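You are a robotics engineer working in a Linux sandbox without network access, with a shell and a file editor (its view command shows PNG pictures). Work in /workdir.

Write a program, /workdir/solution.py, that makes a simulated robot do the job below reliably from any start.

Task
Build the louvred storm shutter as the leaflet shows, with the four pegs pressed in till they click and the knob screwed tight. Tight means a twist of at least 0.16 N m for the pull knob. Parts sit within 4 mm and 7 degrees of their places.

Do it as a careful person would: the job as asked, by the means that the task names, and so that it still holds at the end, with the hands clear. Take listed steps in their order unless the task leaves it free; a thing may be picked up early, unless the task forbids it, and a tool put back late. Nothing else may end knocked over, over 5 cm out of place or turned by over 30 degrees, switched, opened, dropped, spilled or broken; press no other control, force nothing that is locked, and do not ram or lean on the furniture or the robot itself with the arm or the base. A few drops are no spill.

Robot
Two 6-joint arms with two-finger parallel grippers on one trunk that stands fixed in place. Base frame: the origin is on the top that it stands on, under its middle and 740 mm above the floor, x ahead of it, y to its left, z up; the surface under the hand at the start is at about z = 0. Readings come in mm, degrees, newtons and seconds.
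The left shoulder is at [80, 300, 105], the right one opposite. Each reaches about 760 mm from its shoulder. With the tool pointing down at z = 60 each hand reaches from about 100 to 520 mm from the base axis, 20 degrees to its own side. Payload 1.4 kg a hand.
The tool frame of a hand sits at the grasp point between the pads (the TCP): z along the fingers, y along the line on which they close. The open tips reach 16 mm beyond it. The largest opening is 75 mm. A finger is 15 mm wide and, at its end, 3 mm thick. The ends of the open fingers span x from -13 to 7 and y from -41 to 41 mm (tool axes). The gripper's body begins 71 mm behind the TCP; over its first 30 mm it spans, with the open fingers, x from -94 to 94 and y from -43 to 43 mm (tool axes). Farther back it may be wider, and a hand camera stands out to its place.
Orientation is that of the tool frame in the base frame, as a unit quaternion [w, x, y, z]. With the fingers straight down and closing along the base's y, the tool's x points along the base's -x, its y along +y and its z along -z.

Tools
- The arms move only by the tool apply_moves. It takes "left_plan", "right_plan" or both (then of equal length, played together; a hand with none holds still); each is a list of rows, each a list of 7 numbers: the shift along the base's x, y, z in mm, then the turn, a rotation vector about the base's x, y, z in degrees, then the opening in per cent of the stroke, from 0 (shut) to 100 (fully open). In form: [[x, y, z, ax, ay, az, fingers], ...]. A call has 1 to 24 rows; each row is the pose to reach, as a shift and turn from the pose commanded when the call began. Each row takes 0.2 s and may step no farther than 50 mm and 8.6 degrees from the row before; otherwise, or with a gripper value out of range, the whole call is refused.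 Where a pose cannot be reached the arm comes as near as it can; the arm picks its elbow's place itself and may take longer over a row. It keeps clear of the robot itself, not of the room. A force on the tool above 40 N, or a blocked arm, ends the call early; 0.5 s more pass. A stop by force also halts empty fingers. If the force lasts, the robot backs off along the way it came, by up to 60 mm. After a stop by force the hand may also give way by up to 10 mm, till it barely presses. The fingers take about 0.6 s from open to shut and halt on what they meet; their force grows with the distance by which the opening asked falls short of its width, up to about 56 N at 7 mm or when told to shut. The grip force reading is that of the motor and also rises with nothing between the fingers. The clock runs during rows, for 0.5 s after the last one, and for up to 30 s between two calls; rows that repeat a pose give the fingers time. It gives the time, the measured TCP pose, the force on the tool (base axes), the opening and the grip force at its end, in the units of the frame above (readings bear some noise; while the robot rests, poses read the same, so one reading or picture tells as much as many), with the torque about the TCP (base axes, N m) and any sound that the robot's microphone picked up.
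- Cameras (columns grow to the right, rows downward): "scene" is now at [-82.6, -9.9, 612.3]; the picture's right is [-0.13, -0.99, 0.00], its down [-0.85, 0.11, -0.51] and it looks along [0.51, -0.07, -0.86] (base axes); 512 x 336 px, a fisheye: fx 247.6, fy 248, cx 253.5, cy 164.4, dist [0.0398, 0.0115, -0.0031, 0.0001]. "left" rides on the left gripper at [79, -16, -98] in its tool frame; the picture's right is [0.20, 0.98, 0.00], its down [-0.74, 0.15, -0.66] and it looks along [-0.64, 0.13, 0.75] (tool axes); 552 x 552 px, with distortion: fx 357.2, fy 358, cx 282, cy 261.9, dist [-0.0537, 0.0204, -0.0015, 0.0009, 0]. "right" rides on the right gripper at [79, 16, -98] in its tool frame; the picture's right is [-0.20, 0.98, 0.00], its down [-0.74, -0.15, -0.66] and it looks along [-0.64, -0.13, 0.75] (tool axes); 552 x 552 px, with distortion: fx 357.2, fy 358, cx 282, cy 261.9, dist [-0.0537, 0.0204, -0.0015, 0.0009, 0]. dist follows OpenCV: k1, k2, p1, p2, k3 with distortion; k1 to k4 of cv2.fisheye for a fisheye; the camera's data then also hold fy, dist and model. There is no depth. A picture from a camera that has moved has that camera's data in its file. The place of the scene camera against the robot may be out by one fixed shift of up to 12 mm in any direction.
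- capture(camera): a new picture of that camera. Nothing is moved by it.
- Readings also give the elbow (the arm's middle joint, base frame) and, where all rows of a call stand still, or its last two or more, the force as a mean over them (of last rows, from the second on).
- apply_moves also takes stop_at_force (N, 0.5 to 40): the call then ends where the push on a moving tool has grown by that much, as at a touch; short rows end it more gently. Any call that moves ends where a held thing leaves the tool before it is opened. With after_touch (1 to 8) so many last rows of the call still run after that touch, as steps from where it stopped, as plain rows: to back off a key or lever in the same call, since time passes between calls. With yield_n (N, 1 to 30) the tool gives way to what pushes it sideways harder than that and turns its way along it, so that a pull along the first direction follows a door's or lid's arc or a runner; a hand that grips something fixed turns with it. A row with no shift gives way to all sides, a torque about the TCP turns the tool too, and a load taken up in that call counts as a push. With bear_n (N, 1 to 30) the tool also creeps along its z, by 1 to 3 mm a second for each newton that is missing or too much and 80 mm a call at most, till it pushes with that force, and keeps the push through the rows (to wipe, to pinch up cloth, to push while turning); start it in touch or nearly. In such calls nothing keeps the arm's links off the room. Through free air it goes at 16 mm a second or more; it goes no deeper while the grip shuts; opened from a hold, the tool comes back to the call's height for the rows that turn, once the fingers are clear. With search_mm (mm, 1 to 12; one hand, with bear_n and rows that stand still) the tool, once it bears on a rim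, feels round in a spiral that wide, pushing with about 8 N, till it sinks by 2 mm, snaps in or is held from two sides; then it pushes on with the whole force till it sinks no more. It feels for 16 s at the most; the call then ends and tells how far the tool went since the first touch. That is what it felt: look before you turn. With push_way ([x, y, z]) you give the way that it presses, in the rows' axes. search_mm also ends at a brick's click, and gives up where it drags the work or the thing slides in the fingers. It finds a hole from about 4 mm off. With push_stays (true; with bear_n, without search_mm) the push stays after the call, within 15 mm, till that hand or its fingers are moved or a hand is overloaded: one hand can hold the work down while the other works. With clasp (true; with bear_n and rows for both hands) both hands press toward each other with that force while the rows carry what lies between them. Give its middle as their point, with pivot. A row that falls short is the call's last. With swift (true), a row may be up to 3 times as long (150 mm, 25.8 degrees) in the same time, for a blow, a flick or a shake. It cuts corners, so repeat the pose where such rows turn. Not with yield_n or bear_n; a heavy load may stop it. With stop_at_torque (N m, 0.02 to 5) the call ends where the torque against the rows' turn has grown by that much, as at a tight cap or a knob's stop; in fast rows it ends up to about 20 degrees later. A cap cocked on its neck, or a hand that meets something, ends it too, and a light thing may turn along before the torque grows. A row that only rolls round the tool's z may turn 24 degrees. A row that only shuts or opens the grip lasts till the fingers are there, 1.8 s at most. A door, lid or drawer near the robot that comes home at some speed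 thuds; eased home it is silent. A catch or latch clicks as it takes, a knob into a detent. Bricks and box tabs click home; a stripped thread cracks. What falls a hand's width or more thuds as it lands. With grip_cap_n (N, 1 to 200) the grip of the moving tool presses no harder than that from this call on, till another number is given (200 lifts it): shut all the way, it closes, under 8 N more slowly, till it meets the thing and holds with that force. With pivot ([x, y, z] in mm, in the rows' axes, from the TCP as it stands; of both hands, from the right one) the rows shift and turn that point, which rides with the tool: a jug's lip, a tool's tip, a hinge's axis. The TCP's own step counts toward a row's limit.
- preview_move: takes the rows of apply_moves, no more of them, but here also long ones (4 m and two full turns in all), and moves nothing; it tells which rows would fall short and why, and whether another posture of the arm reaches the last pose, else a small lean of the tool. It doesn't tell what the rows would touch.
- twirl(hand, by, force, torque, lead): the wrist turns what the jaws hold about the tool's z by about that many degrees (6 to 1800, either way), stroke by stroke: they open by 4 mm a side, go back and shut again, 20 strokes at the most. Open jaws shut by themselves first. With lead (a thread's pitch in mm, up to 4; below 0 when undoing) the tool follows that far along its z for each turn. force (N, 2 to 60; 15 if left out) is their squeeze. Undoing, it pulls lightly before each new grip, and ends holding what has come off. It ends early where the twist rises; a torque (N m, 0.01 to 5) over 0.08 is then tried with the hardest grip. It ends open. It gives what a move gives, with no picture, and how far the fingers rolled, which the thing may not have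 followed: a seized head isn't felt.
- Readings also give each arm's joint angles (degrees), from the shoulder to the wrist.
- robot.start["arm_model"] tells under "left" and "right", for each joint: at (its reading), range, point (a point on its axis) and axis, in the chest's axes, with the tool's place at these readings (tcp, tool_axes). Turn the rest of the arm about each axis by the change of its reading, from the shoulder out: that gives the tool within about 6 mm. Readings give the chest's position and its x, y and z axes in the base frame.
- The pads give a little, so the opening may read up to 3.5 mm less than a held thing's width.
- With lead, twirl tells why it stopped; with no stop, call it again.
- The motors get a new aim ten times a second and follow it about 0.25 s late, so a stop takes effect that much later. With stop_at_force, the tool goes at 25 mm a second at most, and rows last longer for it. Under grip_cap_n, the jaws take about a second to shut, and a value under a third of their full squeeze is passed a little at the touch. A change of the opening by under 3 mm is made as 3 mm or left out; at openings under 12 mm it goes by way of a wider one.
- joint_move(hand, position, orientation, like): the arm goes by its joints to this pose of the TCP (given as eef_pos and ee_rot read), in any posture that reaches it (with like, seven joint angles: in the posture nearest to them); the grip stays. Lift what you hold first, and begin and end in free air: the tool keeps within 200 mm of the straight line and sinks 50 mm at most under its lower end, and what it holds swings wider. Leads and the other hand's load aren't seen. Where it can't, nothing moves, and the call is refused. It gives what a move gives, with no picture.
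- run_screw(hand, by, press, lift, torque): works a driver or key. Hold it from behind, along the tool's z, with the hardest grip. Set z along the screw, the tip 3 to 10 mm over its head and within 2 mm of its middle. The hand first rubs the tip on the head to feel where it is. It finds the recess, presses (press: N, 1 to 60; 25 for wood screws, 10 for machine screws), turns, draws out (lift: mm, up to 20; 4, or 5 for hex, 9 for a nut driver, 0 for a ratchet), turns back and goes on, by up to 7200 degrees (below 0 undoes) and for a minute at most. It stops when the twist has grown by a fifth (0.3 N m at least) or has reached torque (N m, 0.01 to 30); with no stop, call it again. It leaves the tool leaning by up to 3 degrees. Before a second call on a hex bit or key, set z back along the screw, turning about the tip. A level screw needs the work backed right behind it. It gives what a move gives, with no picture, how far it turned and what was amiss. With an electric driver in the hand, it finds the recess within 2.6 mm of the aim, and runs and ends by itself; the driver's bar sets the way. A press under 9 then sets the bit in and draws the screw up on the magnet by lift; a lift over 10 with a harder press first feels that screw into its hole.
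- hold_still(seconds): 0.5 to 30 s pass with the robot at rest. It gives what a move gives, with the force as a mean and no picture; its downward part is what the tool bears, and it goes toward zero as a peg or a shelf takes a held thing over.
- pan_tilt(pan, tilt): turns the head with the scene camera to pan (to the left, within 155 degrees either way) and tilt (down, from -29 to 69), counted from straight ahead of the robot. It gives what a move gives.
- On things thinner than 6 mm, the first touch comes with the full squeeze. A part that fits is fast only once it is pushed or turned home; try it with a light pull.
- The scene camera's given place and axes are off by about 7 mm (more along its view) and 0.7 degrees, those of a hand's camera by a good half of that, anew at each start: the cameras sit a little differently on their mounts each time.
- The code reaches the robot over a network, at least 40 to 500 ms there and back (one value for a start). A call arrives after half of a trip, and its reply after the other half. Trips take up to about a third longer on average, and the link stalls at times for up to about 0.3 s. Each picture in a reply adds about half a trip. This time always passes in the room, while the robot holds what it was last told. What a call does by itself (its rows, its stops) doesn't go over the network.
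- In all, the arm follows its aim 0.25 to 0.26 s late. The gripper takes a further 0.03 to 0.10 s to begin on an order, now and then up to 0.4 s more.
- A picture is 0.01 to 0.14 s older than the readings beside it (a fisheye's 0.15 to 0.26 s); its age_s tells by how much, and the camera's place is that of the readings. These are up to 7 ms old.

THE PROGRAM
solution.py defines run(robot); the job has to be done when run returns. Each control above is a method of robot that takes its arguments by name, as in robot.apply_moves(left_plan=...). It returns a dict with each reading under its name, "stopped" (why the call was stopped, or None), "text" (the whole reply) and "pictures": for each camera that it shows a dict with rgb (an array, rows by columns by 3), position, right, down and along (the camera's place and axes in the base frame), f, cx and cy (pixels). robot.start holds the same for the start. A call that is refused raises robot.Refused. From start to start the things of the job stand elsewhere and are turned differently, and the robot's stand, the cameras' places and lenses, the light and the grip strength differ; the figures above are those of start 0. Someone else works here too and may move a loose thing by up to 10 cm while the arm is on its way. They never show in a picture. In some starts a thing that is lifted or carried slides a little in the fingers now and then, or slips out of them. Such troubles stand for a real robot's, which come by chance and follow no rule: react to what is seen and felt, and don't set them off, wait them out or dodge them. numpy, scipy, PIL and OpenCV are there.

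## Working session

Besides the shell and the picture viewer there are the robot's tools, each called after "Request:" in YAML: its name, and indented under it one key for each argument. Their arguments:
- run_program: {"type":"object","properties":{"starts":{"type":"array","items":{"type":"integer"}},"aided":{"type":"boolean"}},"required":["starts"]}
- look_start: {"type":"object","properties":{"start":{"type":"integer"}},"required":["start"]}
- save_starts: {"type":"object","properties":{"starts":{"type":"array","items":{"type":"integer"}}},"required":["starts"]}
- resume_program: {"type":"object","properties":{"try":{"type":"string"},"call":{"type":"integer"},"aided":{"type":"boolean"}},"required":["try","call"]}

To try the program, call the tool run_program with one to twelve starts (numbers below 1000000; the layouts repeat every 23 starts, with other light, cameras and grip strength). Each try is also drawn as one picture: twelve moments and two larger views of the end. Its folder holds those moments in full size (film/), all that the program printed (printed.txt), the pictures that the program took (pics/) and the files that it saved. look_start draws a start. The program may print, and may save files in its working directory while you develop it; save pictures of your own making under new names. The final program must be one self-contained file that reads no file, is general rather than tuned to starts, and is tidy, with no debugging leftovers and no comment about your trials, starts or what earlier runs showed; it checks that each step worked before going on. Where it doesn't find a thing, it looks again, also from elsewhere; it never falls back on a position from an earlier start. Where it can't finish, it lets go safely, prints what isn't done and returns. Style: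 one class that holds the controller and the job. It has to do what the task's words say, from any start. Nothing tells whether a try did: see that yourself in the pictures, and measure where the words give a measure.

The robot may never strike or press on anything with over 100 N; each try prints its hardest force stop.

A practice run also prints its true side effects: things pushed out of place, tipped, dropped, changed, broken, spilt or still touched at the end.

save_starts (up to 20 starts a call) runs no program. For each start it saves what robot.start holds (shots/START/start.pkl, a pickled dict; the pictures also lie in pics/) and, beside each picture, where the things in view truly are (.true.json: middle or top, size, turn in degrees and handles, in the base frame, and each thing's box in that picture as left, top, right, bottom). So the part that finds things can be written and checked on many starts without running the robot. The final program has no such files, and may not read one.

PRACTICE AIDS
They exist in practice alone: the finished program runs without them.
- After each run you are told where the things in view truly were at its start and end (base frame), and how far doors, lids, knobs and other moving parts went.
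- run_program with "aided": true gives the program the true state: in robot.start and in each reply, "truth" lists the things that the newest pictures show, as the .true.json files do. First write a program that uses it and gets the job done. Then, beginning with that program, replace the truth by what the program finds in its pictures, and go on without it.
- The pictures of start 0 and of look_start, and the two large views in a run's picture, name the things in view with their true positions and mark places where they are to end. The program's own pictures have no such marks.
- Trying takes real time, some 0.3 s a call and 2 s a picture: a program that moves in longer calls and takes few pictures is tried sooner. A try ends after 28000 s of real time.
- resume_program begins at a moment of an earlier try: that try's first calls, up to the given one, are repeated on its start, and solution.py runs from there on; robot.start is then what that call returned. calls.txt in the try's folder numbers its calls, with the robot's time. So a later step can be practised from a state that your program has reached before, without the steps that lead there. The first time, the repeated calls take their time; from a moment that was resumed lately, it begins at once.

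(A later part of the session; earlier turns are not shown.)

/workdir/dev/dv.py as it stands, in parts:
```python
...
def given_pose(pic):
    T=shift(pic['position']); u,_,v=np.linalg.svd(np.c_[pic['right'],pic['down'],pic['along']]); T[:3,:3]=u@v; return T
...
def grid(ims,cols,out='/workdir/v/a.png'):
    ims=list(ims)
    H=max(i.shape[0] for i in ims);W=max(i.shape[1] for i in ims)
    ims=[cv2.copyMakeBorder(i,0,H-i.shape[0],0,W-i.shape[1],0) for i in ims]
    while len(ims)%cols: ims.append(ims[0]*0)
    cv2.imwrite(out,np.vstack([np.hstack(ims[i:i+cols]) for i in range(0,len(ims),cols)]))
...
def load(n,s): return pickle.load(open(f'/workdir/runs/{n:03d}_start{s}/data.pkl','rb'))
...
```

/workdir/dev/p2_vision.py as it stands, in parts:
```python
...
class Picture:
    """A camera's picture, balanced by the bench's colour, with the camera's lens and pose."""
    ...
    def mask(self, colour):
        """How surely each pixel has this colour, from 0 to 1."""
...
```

View /workdir/v/a.png

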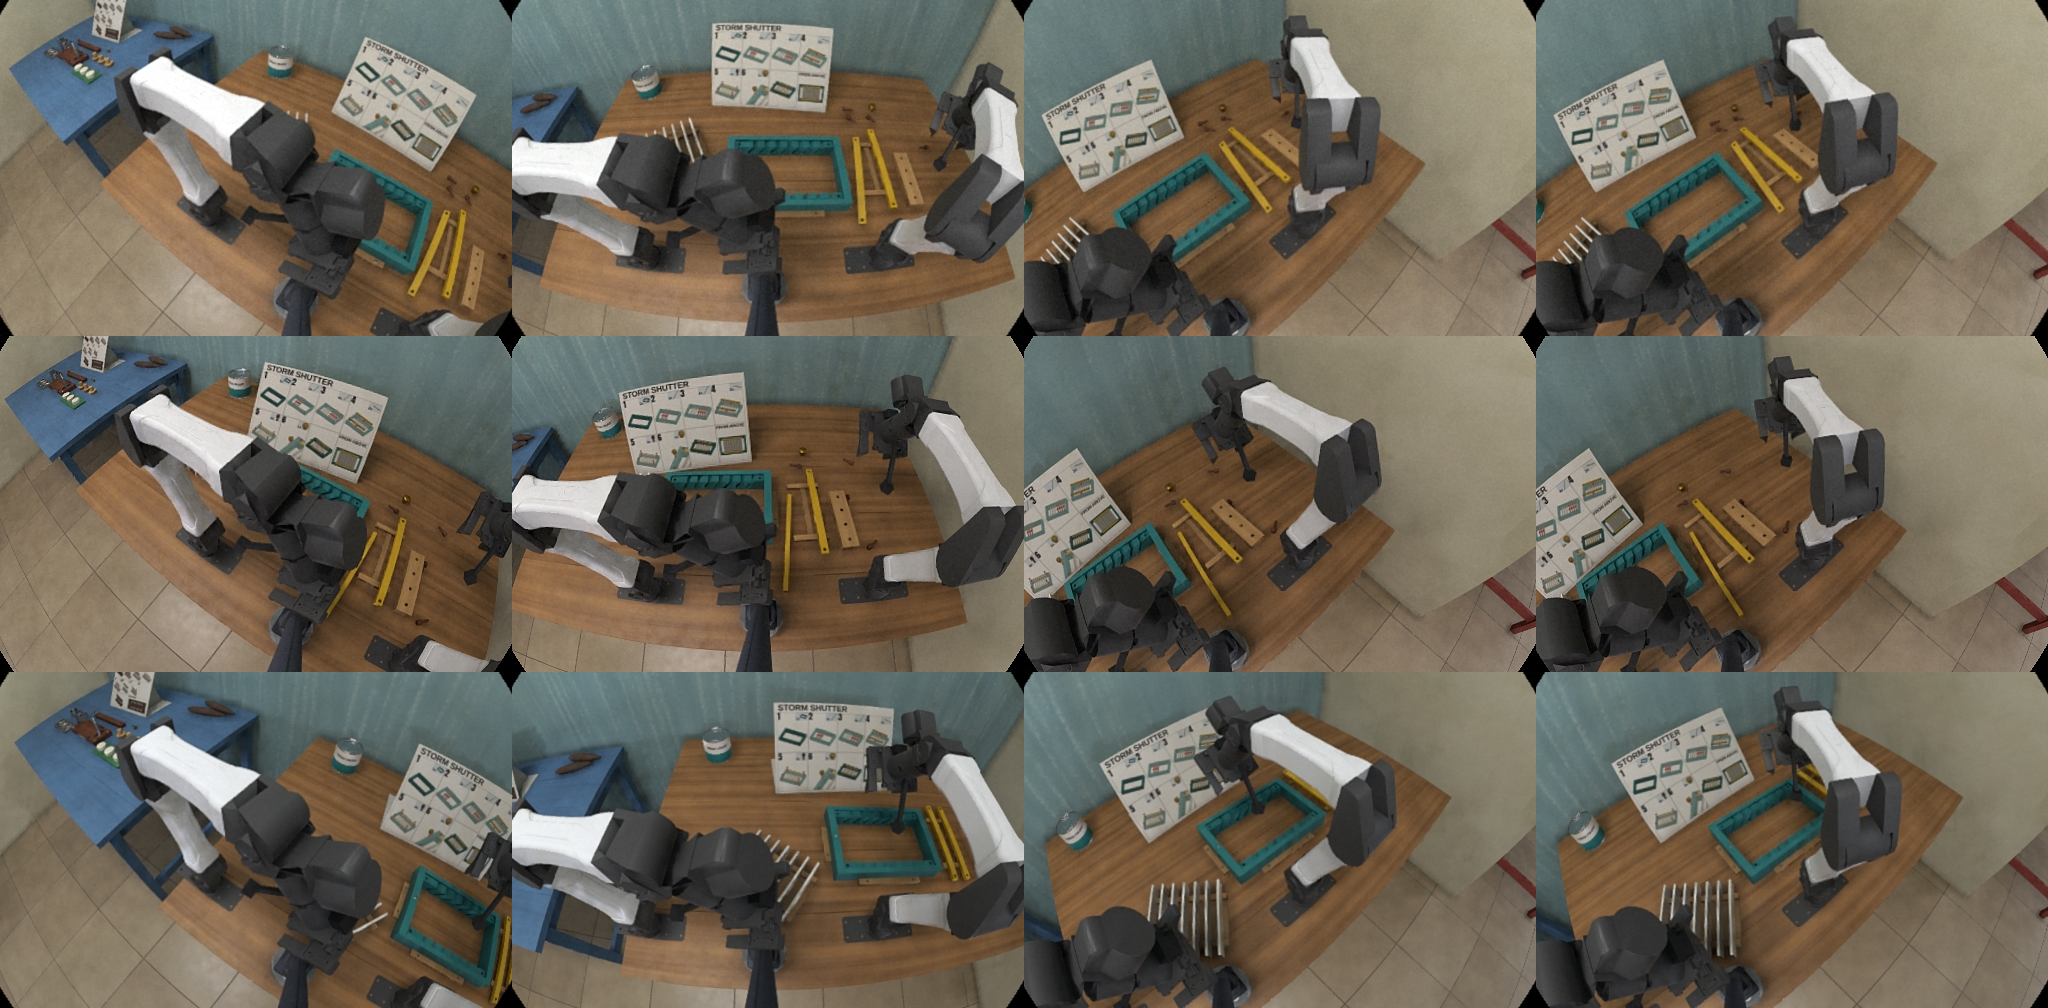

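```bash
cd /workdir/dev; python - <<'EOF'
from dv import *
ims=[]
for s,k,(x0,y0) in ((8,1,(240,70)),(22,1,(290,70)),(1,3,(80,110))):
    d=load(11,s)['shots'][k]['pic']; p=Picture(d,given_pose(d))
    m=np.dstack([p.mask('teal'),p.mask('yellow'),np.maximum(p.mask('brown'),p.mask('yellow'))])+p.mask('white')[...,None]*.5
    L=p.light-cv2.medianBlur(np.clip(p.light*40,0,255).astype(np.uint8),61)/40
    for im in (np.clip(p.rgb[...,::-1]*1.3,0,255),np.clip(m*255,0,255),np.dstack([np.clip(128+L*300,0,255)]*3),np.dstack([np.clip(128+(p.red-.3)*600,0,255)]*3)):
        ims.append(cv2.resize(im[y0:y0+190,x0:x0+150].astype(np.uint8),None,fx=2.6,fy=2.6,interpolation=cv2.INTER_CUBIC))
grid(ims,4)
for s in (22,8,1):
    for t in load(11,s)['shots'][-1]['truth'][1]:
        if t['name'] not in('louvre slat','shutter peg'): print(s,t)
EOF
```

```text
22 {'name': 'cover strip', 'centre': [298.0, -281.0, 18.0], 'size': [294.0, 20.0, 12.0], 'yaw': 173.0, 'tilt': 28, 'foot_top_z': [0.0, 36.0]}
22 {'name': 'cover strip', 'centre': [338.0, -362.0, 20.0], 'size': [294.0, 20.0, 12.0], 'yaw': 0.0, 'tilt': 0, 'foot_top_z': [14.0, 26.0]}
22 {'name': 'pull knob', 'centre': [614.0, -411.0, 14.0], 'size': [28.0, 28.0, 28.0], 'yaw': -43.0, 'tilt': 0, 'foot_top_z': [0.0, 28.0]}
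22 {'name': 'peg block', 'centre': [293.0, -445.0, 11.0], 'size': [50.0, 190.0, 22.0], 'yaw': -90.0, 'tilt': 0, 'foot_top_z': [0.0, 22.0]}
22 {'name': 'bead rest', 'centre': [338.0, -335.0, 7.0], 'size': [100.0, 196.0, 14.0], 'yaw': -90.0, 'tilt': 0, 'foot_top_z': [0.0, 14.0]}
22 {'name': 'shutter frame', 'centre': [313.0, -60.0, 30.0], 'size': [340.0, 230.0, 59.0], 'yaw': -90.0, 'tilt': 0, 'foot_top_z': [0.0, 59.0]}
8 {'name': 'cover strip', 'centre': [210.0, -72.0, 10.0], 'size': [294.0, 20.0, 12.0], 'yaw': -5.0, 'tilt': 90, 'foot_top_z': [0.0, 20.0]}
8 {'name': 'cover strip', 'centre': [306.0, -161.0, 20.0], 'size': [294.0, 20.0, 12.0], 'yaw': 3.0, 'tilt': 0, 'foot_top_z': [14.0, 26.0]}
8 {'name': 'pull knob', 'centre': [545.0, -146.0, 14.0], 'size': [28.0, 28.0, 28.0], 'yaw': -29.0, 'tilt': 0, 'foot_top_z': [0.0, 28.0]}
8 {'name': 'peg block', 'centre': [271.0, -239.0, 11.0], 'size': [50.0, 190.0, 22.0], 'yaw': -86.0, 'tilt': 0, 'foot_top_z': [0.0, 22.0]}
8 {'name': 'bead rest', 'centre': [305.0, -134.0, 7.0], 'size': [100.0, 196.0, 14.0], 'yaw': -87.0, 'tilt': 0, 'foot_top_z': [0.0, 14.0]}
8 {'name': 'shutter frame', 'centre': [313.0, 140.0, 30.0], 'size': [340.0, 230.0, 59.0], 'yaw': -90.0, 'tilt': 0, 'foot_top_z': [0.0, 59.0]}
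1 {'name': 'cover strip', 'centre': [320.0, -596.0, 20.0], 'size': [294.0, 20.0, 12.0], 'yaw': -1.0, 'tilt': 0, 'foot_top_z': [14.0, 26.0]}
1 {'name': 'cover strip', 'centre': [320.0, -650.0, 20.0], 'size': [294.0, 20.0, 12.0], 'yaw': -1.0, 'tilt': 0, 'foot_top_z': [14.0, 26.0]}
1 {'name': 'shutter frame', 'centre': [313.0, -360.0, 30.0], 'size': [340.0, 230.0, 59.0], 'yaw': -90.0, 'tilt': 0, 'foot_top_z': [0.0, 59.0]}
1 {'name': 'slat holder', 'centre': [200.0, -10.0, 11.0], 'size': [222.0, 140.0, 22.0], 'yaw': -124.0, 'tilt': 0, 'foot_top_z': [0.0, 22.0]}
1 {'name': 'leaflet', 'centre': [631.0, -238.0, 133.0], 'size': [420.0, 193.0, 265.0], 'yaw': -85.0, 'tilt': 0, 'foot_top_z': [0.0, 265.0]}
1 {'name': 'bead rest', 'centre': [320.0, -623.0, 7.0], 'size': [100.0, 196.0, 14.0], 'yaw': -91.0, 'tilt': 0, 'foot_top_z': [0.0, 14.0]}
```

View /workdir/v/a.png

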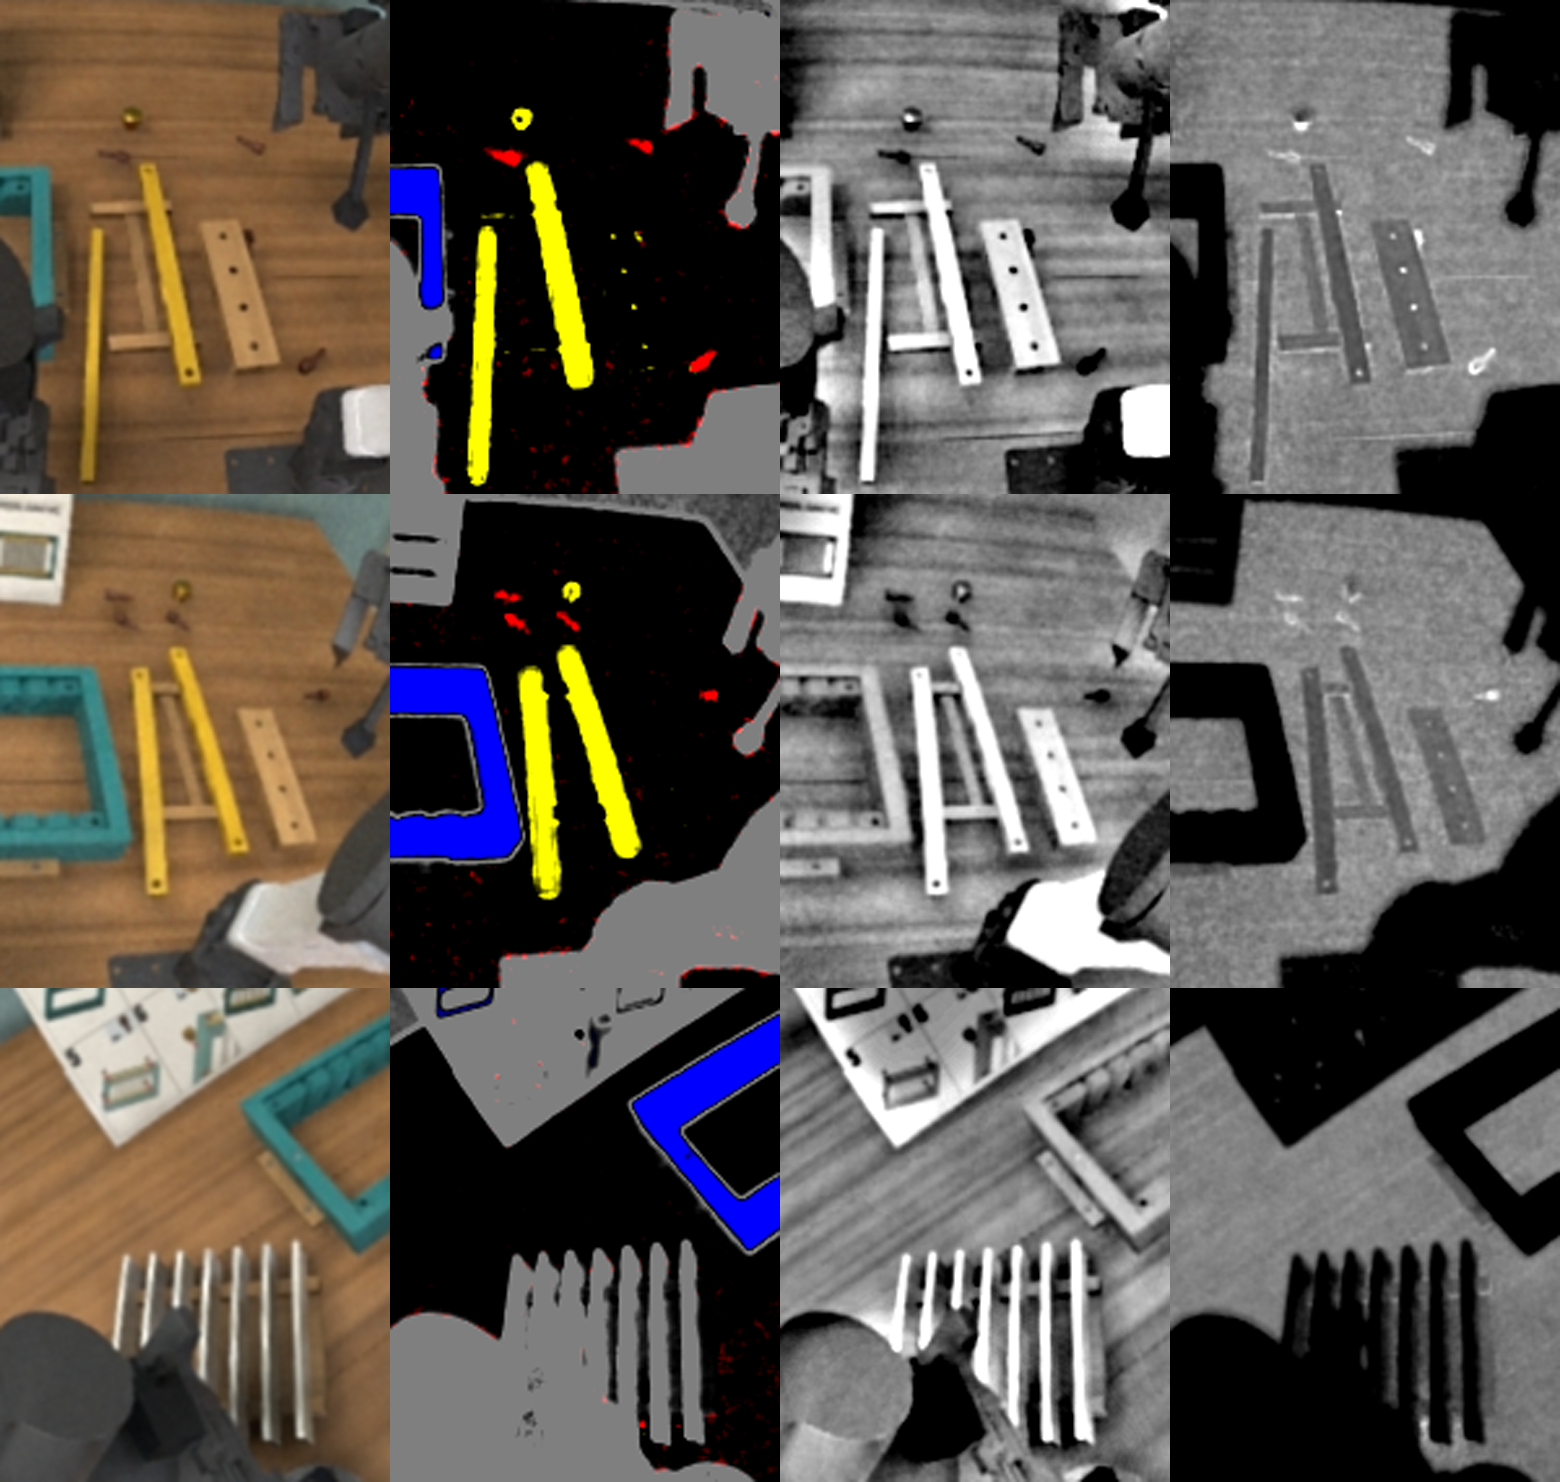

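```bash
cd /workdir; ls; ls dev runs; cat dev/p1_geom.py
```

```text
dev
pics
runs
shots
solution.py
start0
v
dev:
ba.py
base.py
ctl0.py
dv.py
frame_ba.py
frame_fit.py
grip.pkl
grip_ba.py
grip_fit.py
kin_fit.py
kin_probe.py
lagfit.py
p1_geom.py
p2_vision.py
p3_things.py
sheet.py
t1.py
t2.py
t3.py
t4.py
t5.py
tour.pkl
tour.py
truth.py
x1.py
x2.py
x3.py
x4.py
x5.py
x6.py
x7.py
zoom.py

runs:
003_start10
004_start13
005_start22
006_start13
006_start20
007_start20
008_start10
009_start12
009_start7
010_start12
010_start7
011_start1
011_start22
011_start8
"""Builds the louvred storm shutter: seven slats, two cover strips, four pegs and the pull knob."""
import itertools
import math

import cv2
import numpy as np
from scipy.spatial import ConvexHull
from scipy.spatial.transform import Rotation

# ---------------------------------------------------------------- poses (4 x 4; mm and degrees)

X, Y, Z = np.eye(3)


def unit(v):
    return np.asarray(v, float) / np.linalg.norm(v)


def turn(rotvec):
    T = np.eye(4)
    T[:3, :3] = cv2.Rodrigues(np.radians(np.asarray(rotvec, float)))[0]
    return T


def shift(v):
    T = np.eye(4)
    T[:3, 3] = v
    return T


def pose_of(position, x, z):
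    """The pose with this z axis whose x axis lies nearest to the given x."""
    z = unit(z)
    y = unit(np.cross(z, x))
    T = shift(position)
    T[:3, :3] = np.column_stack([np.cross(y, z), y, z])
    return T


def inverse(T):
    I = np.eye(4)
    I[:3, :3] = T[:3, :3].T
    I[:3, 3] = -T[:3, :3].T @ T[:3, 3]
    return I


def apply(T, points):
    return np.asarray(points, float) @ T[:3, :3].T + T[:3, 3]


def nudged(T, step):
    """T shifted by step[:3] and turned about its origin by step[3:], both in the outer axes."""
    N = T.copy()
    N[:3, :3] = turn(step[3:])[:3, :3] @ T[:3, :3]
    N[:3, 3] += step[:3]
    return N


def gap(T, goal):
    """The step that nudges T onto goal."""
    rotvec = Rotation.from_matrix(goal[:3, :3] @ T[:3, :3].T).as_rotvec(degrees=True)
    return np.concatenate([goal[:3, 3] - T[:3, 3], rotvec])


def length(v):
    return float(np.linalg.norm(v))


def angle(a, b):
    return math.degrees(math.acos(max(-1.0, min(1.0, float(unit(a) @ unit(b))))))


def heading(v):
    return math.degrees(math.atan2(v[1], v[0]))


# ---------------------------------------------------------------- the arms

HANDS = ("left", "right")
SIDE = {"left": 1.0, "right": -1.0}
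LIMITS = np.array([[-148, 173], [-88, 118], [2, 175], [-88, 88], [2, 178], [-118, 118]], float)
UPPER_ARM, FOREARM, WRIST_LINK, SHOULDER_OUT, ELBOW_STRAIGHT = 264.0, 252.25, 74.0, 20.0, 13.76
WRIST_IN_TOOL = np.array([-44.0, 0.0, -166.3])
DOWN = turn([0, 180, 0])


def arm_base(hand):
    return np.array([60.0, 300.0 * SIDE[hand], 105.0])


def arm_chain(hand, q):
    """For six joint angles: the tool's pose, a point on each joint's axis, and the axes."""
    s = SIDE[hand]
    azimuth = math.radians(-s * q[0])
    out = np.array([math.cos(azimuth), math.sin(azimuth), 0.0])
    across = np.array([-out[1], out[0], 0.0])

    def rising(degrees):
        return out * math.cos(math.radians(degrees)) + Z * math.sin(math.radians(degrees))

    pitch = 90 - q[1] - q[2] - q[3]
    shoulder = arm_base(hand) + SHOULDER_OUT * out
    elbow = shoulder + UPPER_ARM * rising(90 - q[1])
    wrist = elbow + FOREARM * rising(90 + ELBOW_STRAIGHT - q[1] - q[2])
    centre = wrist + WRIST_LINK * rising(pitch)
    swing = rising(pitch + 90)
    T = np.eye(4)
    T[:3, :3] = np.column_stack([-swing, across, rising(pitch)])
    T = turn(swing * s * (q[4] - 90)) @ T @ turn(Z * -s * q[5])
    T[:3, 3] = centre - T[:3, :3] @ WRIST_IN_TOOL
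    points = np.array([arm_base(hand), shoulder, elbow, wrist, centre, centre])
    return T, points, np.array([-s * Z, across, across, across, s * swing, -s * T[:3, 2]])


def forward(hand, q):
    return arm_chain(hand, q)[0]


def jacobian(hand, q):
    """The tool's step (see gap) for one degree of each joint."""
    T, points, axes = arm_chain(hand, q)
    return np.vstack([np.radians(np.cross(axes, T[:3, 3] - points)).T, axes.T])


def joints_for(hand, T):
    """The joint angles for a tool pose, or None beyond the arm's length."""
    s = SIDE[hand]
    wx, wy, wz = apply(T, WRIST_IN_TOOL) - arm_base(hand)
    azimuth = math.atan2(wy, wx)
    out = np.array([math.cos(azimuth), math.sin(azimuth), 0.0])
    across = np.array([-out[1], out[0], 0.0])
    pitch = math.atan2(T[2, 2], T[:3, 2] @ out)
    pitch -= 2 * math.pi * (pitch > math.pi / 2)
    swing = -out * math.sin(pitch) + Z * math.cos(pitch)
    lean = math.degrees(math.asin(max(-1.0, min(1.0, T[:3, 2] @ across))))
    roll = math.degrees(math.atan2(T[:3, 1] @ swing, -T[:3, 0] @ swing))
    x = math.hypot(wx, wy) - SHOULDER_OUT - WRIST_LINK * math.cos(pitch)
    z = wz - WRIST_LINK * math.sin(pitch)
    cosine = (x * x + z * z - UPPER_ARM ** 2 - FOREARM ** 2) / (2 * UPPER_ARM * FOREARM)
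    if abs(cosine) > 1:
        return None
    bend = math.acos(cosine)
    q2 = 90 - math.degrees(math.atan2(z, x) + math.atan2(FOREARM * math.sin(bend), UPPER_ARM + FOREARM * cosine))
    q3 = math.degrees(bend) + ELBOW_STRAIGHT
    return np.array([-s * math.degrees(azimuth), q2, q3, 90 - math.degrees(pitch) - q2 - q3, 90 + s * lean, -s * roll])


def joint_room(q):
    """Degrees to the nearest joint limit, or to an arm so straight that it is hard to steer."""
    if q is None:
        return -90.0
    return float(min((q - LIMITS[:, 0]).min(), (LIMITS[:, 1] - q).min(), (q[2] - 24) / 2))
```

```bash
cd /workdir; cat dev/p2_vision.py; cat dev/p3_things.py
```

```text
# ---------------------------------------------------------------- shapes and their fit to pictures

def box(x, y, z):
    return np.array(list(itertools.product(x, y, z)), float)


def prism(outline, x):
    return np.array([[a, y, z] for a in x for y, z in outline], float)


def lathe(profile, centre=(0, 0), sides=20):
    """The corners of a body turned about z; profile lists (radius, z)."""
    a = np.linspace(0, 2 * np.pi, sides, endpoint=False)
    grow = 2 / (1 + math.cos(math.pi / sides))
    return np.array([[centre[0] + r * grow * math.cos(t), centre[1] + r * grow * math.sin(t), z]
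                     for r, z in profile for t in a])


class Shape:
    """A rigid thing of one colour: convex solids, their edges as points, and the rims of its holes."""

    def __init__(self, colour, solids, step=3.0, holes=()):
        self.colour, self.corners = colour, np.vstack(solids)
        faces, samples = [], []
        for corners in solids:
            hull = ConvexHull(corners)
            faces.append(np.unique(hull.equations.round(5), axis=0))
            for i, j in itertools.product(range(len(hull.simplices)), range(3)):
                k = hull.neighbors[i, j]
                n1, n2 = hull.equations[i, :3], hull.equations[k, :3]
                if k > i and n1 @ n2 < 0.999:
                    a, b = corners[np.delete(hull.simplices[i], j)]
                    count = max(1, round(length(b - a) / step))
                    samples += [[a + (b - a) * (n + 0.5) / count, unit(b - a), n1, n2] for n in range(count)]
        most = max(map(len, faces))
        self.planes = np.array([np.vstack([f] + [f[:1]] * (most - len(f))) for f in faces], np.float32)
        rims = []
        for centre, radius, up in holes:
            for t in np.linspace(0, 2 * np.pi, 16, endpoint=False):
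                out = np.array([math.cos(t), math.sin(t), 0.0])
                rims.append([centre + radius * out, np.cross(Z, out), up * Z, -out])
        self.points, self.tangents, self.left, self.right = np.array(samples + rims).transpose(1, 0, 2)
        self.rim = np.arange(len(self.points)) >= len(samples)

    def hit(self, T, origin, rays):
        """For each ray: how far it goes till it meets the shape at pose T, and the normal there."""
        normals = self.planes[..., :3] @ T[:3, :3].T.astype(np.float32)
        outside = (self.planes[..., :3] @ apply(inverse(T), origin) + self.planes[..., 3]).astype(np.float32)
        slope = np.einsum("sfk,mk->sfm", normals, rays.astype(np.float32), optimize=True)
        slope[np.abs(slope) < 1e-7] = 1e-7
        reach = -outside[..., None] / slope
        entry = np.where(slope < 0, reach, -np.inf)
        near, far = entry.max(1), np.where(slope > 0, reach, np.inf).min(1)
        near[(near > far) | (near < 0)] = np.inf
        solid, each = near.argmin(0), np.arange(len(rays))
        return near[solid, each], normals[solid, entry[solid, :, each].argmax(1)]


class Picture:
    """A camera's picture, balanced by the bench's colour, with the camera's lens and pose."""

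    def __init__(self, data, pose, balance=None):
        self.pose, self.fisheye = pose, data["model"] == "fisheye"
        self.K = np.array([[data["f"], 0, data["cx"]], [0, data["fy"], data["cy"]], [0, 0, 1.0]])
        self.dist = np.asarray(data["dist"], float)
        self.rgb = cv2.GaussianBlur(data["rgb"].astype(np.float32), (0, 0), 0.6)
        self.size = np.array(self.rgb.shape[1::-1])
        log = np.log(self.rgb + 4)
        red, blue = log[..., 0] - log[..., 1], log[..., 2] - log[..., 1]
        if balance is None:
            bench = (red > 0.15) & (red < 0.55) & (blue < -0.25) & (blue > -0.75)
            balance = (np.median(red[bench]) - 0.3, np.median(blue[bench]) + 0.39) if bench.any() else (0, 0)
        self.balance = balance
        self.red, self.blue, self.light = red - balance[0], blue - balance[1], log[..., 1]
        self.masks = {}

    def mask(self, colour):
        """How surely each pixel has this colour, from 0 to 1."""
        if colour not in self.masks:
            def over(value, threshold, width):
                return np.clip((value - threshold) / width + 0.5, 0, 1)
            red, blue = self.red, self.blue
            if colour == "teal":
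                mask = over(-red, 0.36, 0.3)
            elif colour == "yellow":
                mask = over(-blue, 0.72, 0.25)
            elif colour == "brown":
                mask = over(red + 0.77 * blue, 0.075, 0.09) * over(red, 0.14, 0.1)
            elif colour == "white":
                mask = over(blue, -0.27, 0.14) * over(red, -0.16, 0.15) * over(-red, -0.2, 0.12)
            else:
                mask = over(-self.light, -4.55, 0.3) * over(blue, -0.3, 0.15) * over(red, -0.25, 0.15)
            self.masks[colour] = mask.astype(np.float32)
        return self.masks[colour]

    def project(self, points):
        """Pixels of points given in the base frame; far outside the picture for what it cannot show."""
        p = apply(inverse(self.pose), points)
        ahead = np.maximum(p[..., 2], 1e-3)
        x, y = p[..., 0] / ahead, p[..., 1] / ahead
        r2, k = x * x + y * y + 1e-12, self.dist
        if self.fisheye:
            t = np.arctan(np.sqrt(r2))
            scale = t * (1 + k[0] * t ** 2 + k[1] * t ** 4 + k[2] * t ** 6 + k[3] * t ** 8) / np.sqrt(r2)
            x, y = x * scale, y * scale
        else:
            r2 = np.minimum(r2, 2.0)
            scale = 1 + k[0] * r2 + k[1] * r2 ** 2 + k[4] * r2 ** 3
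            near = r2 < 2.0
            x, y = (x * scale + near * (2 * k[2] * x * y + k[3] * (r2 + 2 * x * x)),
                    y * scale + near * (2 * k[3] * x * y + k[2] * (r2 + 2 * y * y)))
        return np.stack([self.K[0, 0] * x + self.K[0, 2], self.K[1, 1] * y + self.K[1, 2]], -1)

    def rays(self, pixels):
        undistort = cv2.fisheye.undistortPoints if self.fisheye else cv2.undistortPoints
        flat = undistort(np.asarray(pixels, float).reshape(-1, 1, 2), self.K, self.dist)[:, 0]
        rays = np.column_stack([flat, np.ones(len(flat))]) @ self.pose[:3, :3].T
        return rays / np.linalg.norm(rays, axis=1, keepdims=True)

    def on_level(self, pixels, z):
        """Where the sight lines of these pixels meet the height z."""
        rays, eye = self.rays(pixels), self.pose[:3, 3]
        return eye + rays * ((z - eye[2]) / np.minimum(rays[:, 2], -0.02))[:, None]

    def shows(self, pixels, border=3):
        return ((pixels >= border) & (pixels <= self.size - 1 - border)).all(-1)

    def sample(self, image, pixels):
        pixels = np.clip(pixels, -9, 9999).astype(np.float32)
        return cv2.remap(image, pixels[..., 0], pixels[..., 1], cv2.INTER_LINEAR, borderMode=cv2.BORDER_REPLICATE)

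    def hidden(self, points, others, slack=1.0):
        """Which points lie behind one of the others, a list of (shape, pose)."""
        eye = self.pose[:3, 3]
        depth = np.linalg.norm(points - eye, axis=1)
        covered = np.zeros(len(points), bool)
        for shape, T in others:
            covered |= shape.hit(T, eye, (points - eye) / depth[:, None])[0] < depth - slack
        return covered

    def edges(self, shape, T, others):
        """The edge points of the shape at T that can be seen: their indices and sides.

        The side is 1 or -1 for a point of the outline (which way the shape lies), and 0 for a crease.
        """
        eye = self.pose[:3, 3]
        points = apply(T, shape.points)
        depth = np.linalg.norm(points - eye, axis=1)
        sight = (points - eye) / depth[:, None]
        own = sight @ T[:3, :3]
        facing1, facing2 = (own * shape.left).sum(1), (own * shape.right).sum(1)
        sharp = (shape.left * shape.right).sum(1) < 0.6
        wanted = np.where(shape.rim, facing1 < -0.25, (facing1 * facing2 < 0) | (sharp & (facing1 < 0)))
        across = np.cross(sight, shape.tangents @ T[:3, :3].T)
        spread = np.linalg.norm(across, axis=1)
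        index = np.flatnonzero(wanted & (spread > 0.15) & self.shows(self.project(points)))
        if not len(index):
            return index, index
        depth, points = depth[index], points[index]
        probes = sight[index] + np.array([-2.2, -0.4, 0.4, 2.2])[:, None, None] * (
            across[index] / spread[index, None] / self.K[0, 0])
        far, normal = shape.hit(T, eye, probes.reshape(-1, 3))
        far, normal = far.reshape(4, -1), normal.reshape(4, -1, 3)
        met = np.isfinite(far)
        seen = (far[1:3] > depth - 2.5).any(0) & (far[1:3] > depth - 6).all(0) & met[1:3].any(0)
        outline = (met[0] == met[1]) & (met[2] == met[3]) & (met[1] != met[2])
        far = np.minimum(far, 1e5)
        crease = met.all(0) & ((normal[1] * normal[2]).sum(1) < 0.7) & (
            (normal[0] * normal[1]).sum(1) > 0.9) & ((normal[2] * normal[3]).sum(1) > 0.9)
        seen &= outline | (crease & (shape.colour != "dark")) | shape.rim[index]
        for other, U in others:
            near = other.hit(U, eye, probes[[0, 3]].reshape(-1, 3))[0].reshape(2, -1)
            seen &= (near > depth - 1.5).all(0)
            if other.colour == shape.colour:
                outline &= np.isinf(near).all(0)
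        side = np.where(outline, np.where(met[2], 1, -1), 0)
        return index[seen], side[seen]

    def seek_edges(self, colour, pixels, across, side, reach):
        """Looks along each normal for the edge; gives its offset in pixels and how clear it is."""
        pitch = 0.5 if reach < 8 else 1.0
        wing = round(2 / pitch)
        offsets = np.arange(-round(reach / pitch) - wing - 1, round(reach / pitch) + wing + 2) * pitch
        line = pixels[:, None] + offsets[:, None] * across[:, None]
        along = across[:, None, ::-1] * [1, -1]
        rgb = sum(self.sample(self.rgb, line + along * k) for k in (-1.2, 0, 1.2)) / 3
        member = sum(self.sample(self.mask(colour), line + along * k) for k in (-1.2, 0, 1.2)) / 3
        slope = np.linalg.norm(rgb[:, wing + 1:1 - wing] - rgb[:, wing - 1:-wing - 1], axis=2) / (2 * pitch)
        before, after = member[:, :-2 * wing], member[:, 2 * wing:]
        belongs = np.where(side[:, None] == 0, 0.7 * np.maximum(before, after), side[:, None] * (after - before))
        peak = (slope[:, 1:-1] >= slope[:, :-2]) & (slope[:, 1:-1] > slope[:, 2:])
        offsets = offsets[wing + 1:-wing - 1]
        clear = (np.maximum(belongs, 0) * slope ** 2 / (slope ** 2 + 30))[:, 1:-1] * peak
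        clear *= self.shows(line[:, wing + 1:-wing - 1], 1)
        best, each = (clear * np.exp(-0.5 * (offsets / reach) ** 2)).argmax(1), np.arange(len(pixels))
        a, b, c = (slope[each, best + k] for k in range(3))
        between = np.clip(0.5 * (a - c) / np.minimum(a - 2 * b + c, -1e-6), -0.5, 0.5)
        return offsets[best] + between * pitch, clear[each, best]

    def normals(self, points, tangents):
        """Pixels of edge points and the edges' normals in the picture."""
        pixels = self.project(points)
        run = self.project(points + 0.2 * tangents) - pixels
        run /= np.linalg.norm(run, axis=1, keepdims=True) + 1e-9
        return pixels, run[:, ::-1] * [-1, 1]

    def fit(self, shape, guess, trust, others=(), reach=12.0):
        """Moves the shape from its guessed pose onto the picture's edges.

        trust is the 6 x 6 inverse covariance of the guess, for a step as in nudged.
        """
        T, result = guess.copy(), Fit(guess, np.zeros((6, 6)), 0, 0.0)
        reaches = [reach * 0.6 ** n for n in range(9) if reach * 0.6 ** n > 3] + [3.0, 2.0]
        seen_at = None
        for reach in reaches:
            if seen_at is None or np.abs(self.project(apply(T, shape.points[index])) - seen_at).max() > 2:
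                index, side = self.edges(shape, T, others)
                if len(index) < 6:
                    return result
                seen_at = self.project(apply(T, shape.points[index]))
            use = (side != 0) | (reach < 6) | ((side != 0).sum() < 12)
            local, tangents = shape.points[index[use]], shape.tangents[index[use]] @ T[:3, :3].T
            pixels, across = self.normals(apply(T, local), tangents)
            offset, clear = self.seek_edges(shape.colour, pixels, across, side[use], reach)
            found = pixels + across * offset[:, None]
            for scale in (0.5, 0.3, 0.2):
                points = apply(T, local)
                pixels = self.project(points)
                miss = ((found - pixels) * across).sum(1)
                rate = np.column_stack([((self.project(points + 0.1 * e) - pixels) * across).sum(1) * 10
                                        for e in np.eye(3)])
                J = np.hstack([rate, np.radians(np.cross(points - T[:3, 3], rate))])
                sigma = max(0.5, reach * scale)
                weight = clear * (clear > 0.12) / (1 + (miss / sigma) ** 2) ** 2 / sigma ** 2
                weight /= 2 + len(miss) / 60
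                evidence = J.T @ (J * weight[:, None])
                T = nudged(T, np.linalg.solve(evidence + trust, J.T @ (weight * miss) + trust @ gap(T, guess)))
        good = (clear > 0.12) & (np.abs(miss) < 1.2)
        result = Fit(T, evidence, int(good.sum()), float(good.mean()))
        result.marks = pixels, found, good, index[use], across
        return result


class Fit:
    """A fitted pose, the inverse covariance that the picture lends it, and the edge points that agree."""

    def __init__(self, pose, evidence, count, share):
        self.pose, self.evidence, self.count, self.share = pose, evidence, count, share


def trusting(T, mm, degrees):
    """An inverse covariance from spreads along and about the axes of T."""
    R = np.kron(np.eye(2), T[:3, :3])
    spreads = np.concatenate([np.broadcast_to(mm, 3), np.broadcast_to(degrees, 3)])
    return R @ np.diag(1.0 / spreads ** 2) @ R.T


# ---------------------------------------------------------------- the parts and the gripper

RAIL_TOP, COMB_TOP, COMB_FLOOR = 49.4, 41.6, 6.3
SLOT_PITCH, SLOT_LEAN = 34.0, 40.0
PEG_HOLES = [np.array([89.25 * a, 136.2 * b, COMB_TOP]) for a in (1, -1) for b in (1, -1)]
CAMERA_MOUNT = pose_of([78.6, 16.3, -97.9], [-0.203, 0.9792, 0], [-0.6432, -0.1333, 0.754])


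def frame_shape():
    """The frame, its origin on the bench under its middle, its left end towards y."""
    def wall(slot, outline):
        return [(y - SLOT_PITCH * slot, z) for y, z in outline]

    upper = [(121.3, COMB_FLOOR - 0.01), (95.8, 36.7), (94.1, COMB_TOP)]
    lower = [(111.9, COMB_FLOOR - 0.01), (84.3, 39.2), (78.6, COMB_TOP)]
    teeth = [upper + [(149, 6), (149, COMB_TOP)], wall(6, lower) + [(-149, 6), (-149, COMB_TOP)]]
    teeth += [wall(slot, lower) + wall(slot + 1, upper) for slot in range(6)]
    solids = []
    for s in (1, -1):
        comb = [s * 78.3, s * 101]
        solids += [box([s * 100.4, s * 115], [-170, 170], [0, RAIL_TOP]),
                   box([-115, 115], [s * 148.5, s * 170], [0, RAIL_TOP]), box(comb, [-149, 149], [0, COMB_FLOOR])]
        solids += [prism(tooth, comb) for tooth in teeth]
    return Shape("teal", solids, 4.0, [(hole, 4.4, 1) for hole in PEG_HOLES])


def gripper_solids(hand, width):
    """Fingers, carriage and body in the tool's frame; the left gripper mirrors the right one."""
    waist = [[-28.4, 0.8, -11.8], [6.7, 0.75, -11.8], [6.7, 7.5, -11.8], [-22.4, 4.8, -11.8]]
    tip = waist + [[6.7, 0, 15], [-4.2, 0, 15], [6.7, 2.8, 15], [-4.2, 2.8, 15], [-17, 0.05, 1]]
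    solids = [box([-20, 6.7], np.array([-23.1, 35.4]) - width / 2, [-64, -70]), box([-94, 0], [-44, 37], [-70.8, -100])]
    for s, thick, top in ((1, 26.1, -62.2), (-1, 23.1, -65)):
        root = waist + [[6.7, 22.9, -48.6], [6.7, thick, -56.6], [6.7, thick, top], [6.7, 4.1, top],
                        [-62.3, 3.15, -48.8], [-72.3, 4.65, top], [-30, thick - 2, top]]
        solids += [(np.array(piece) + Y * width / 2) * [1, s, 1] for piece in (tip, root)]
    return [solid * [1, -SIDE[hand], 1] for solid in solids]


def nominal_mount(hand):
    return CAMERA_MOUNT if hand == "right" else np.diag([1, -1, 1, 1.0]) @ CAMERA_MOUNT @ np.diag([-1, 1, 1, 1.0])


FRAME = frame_shape()
```

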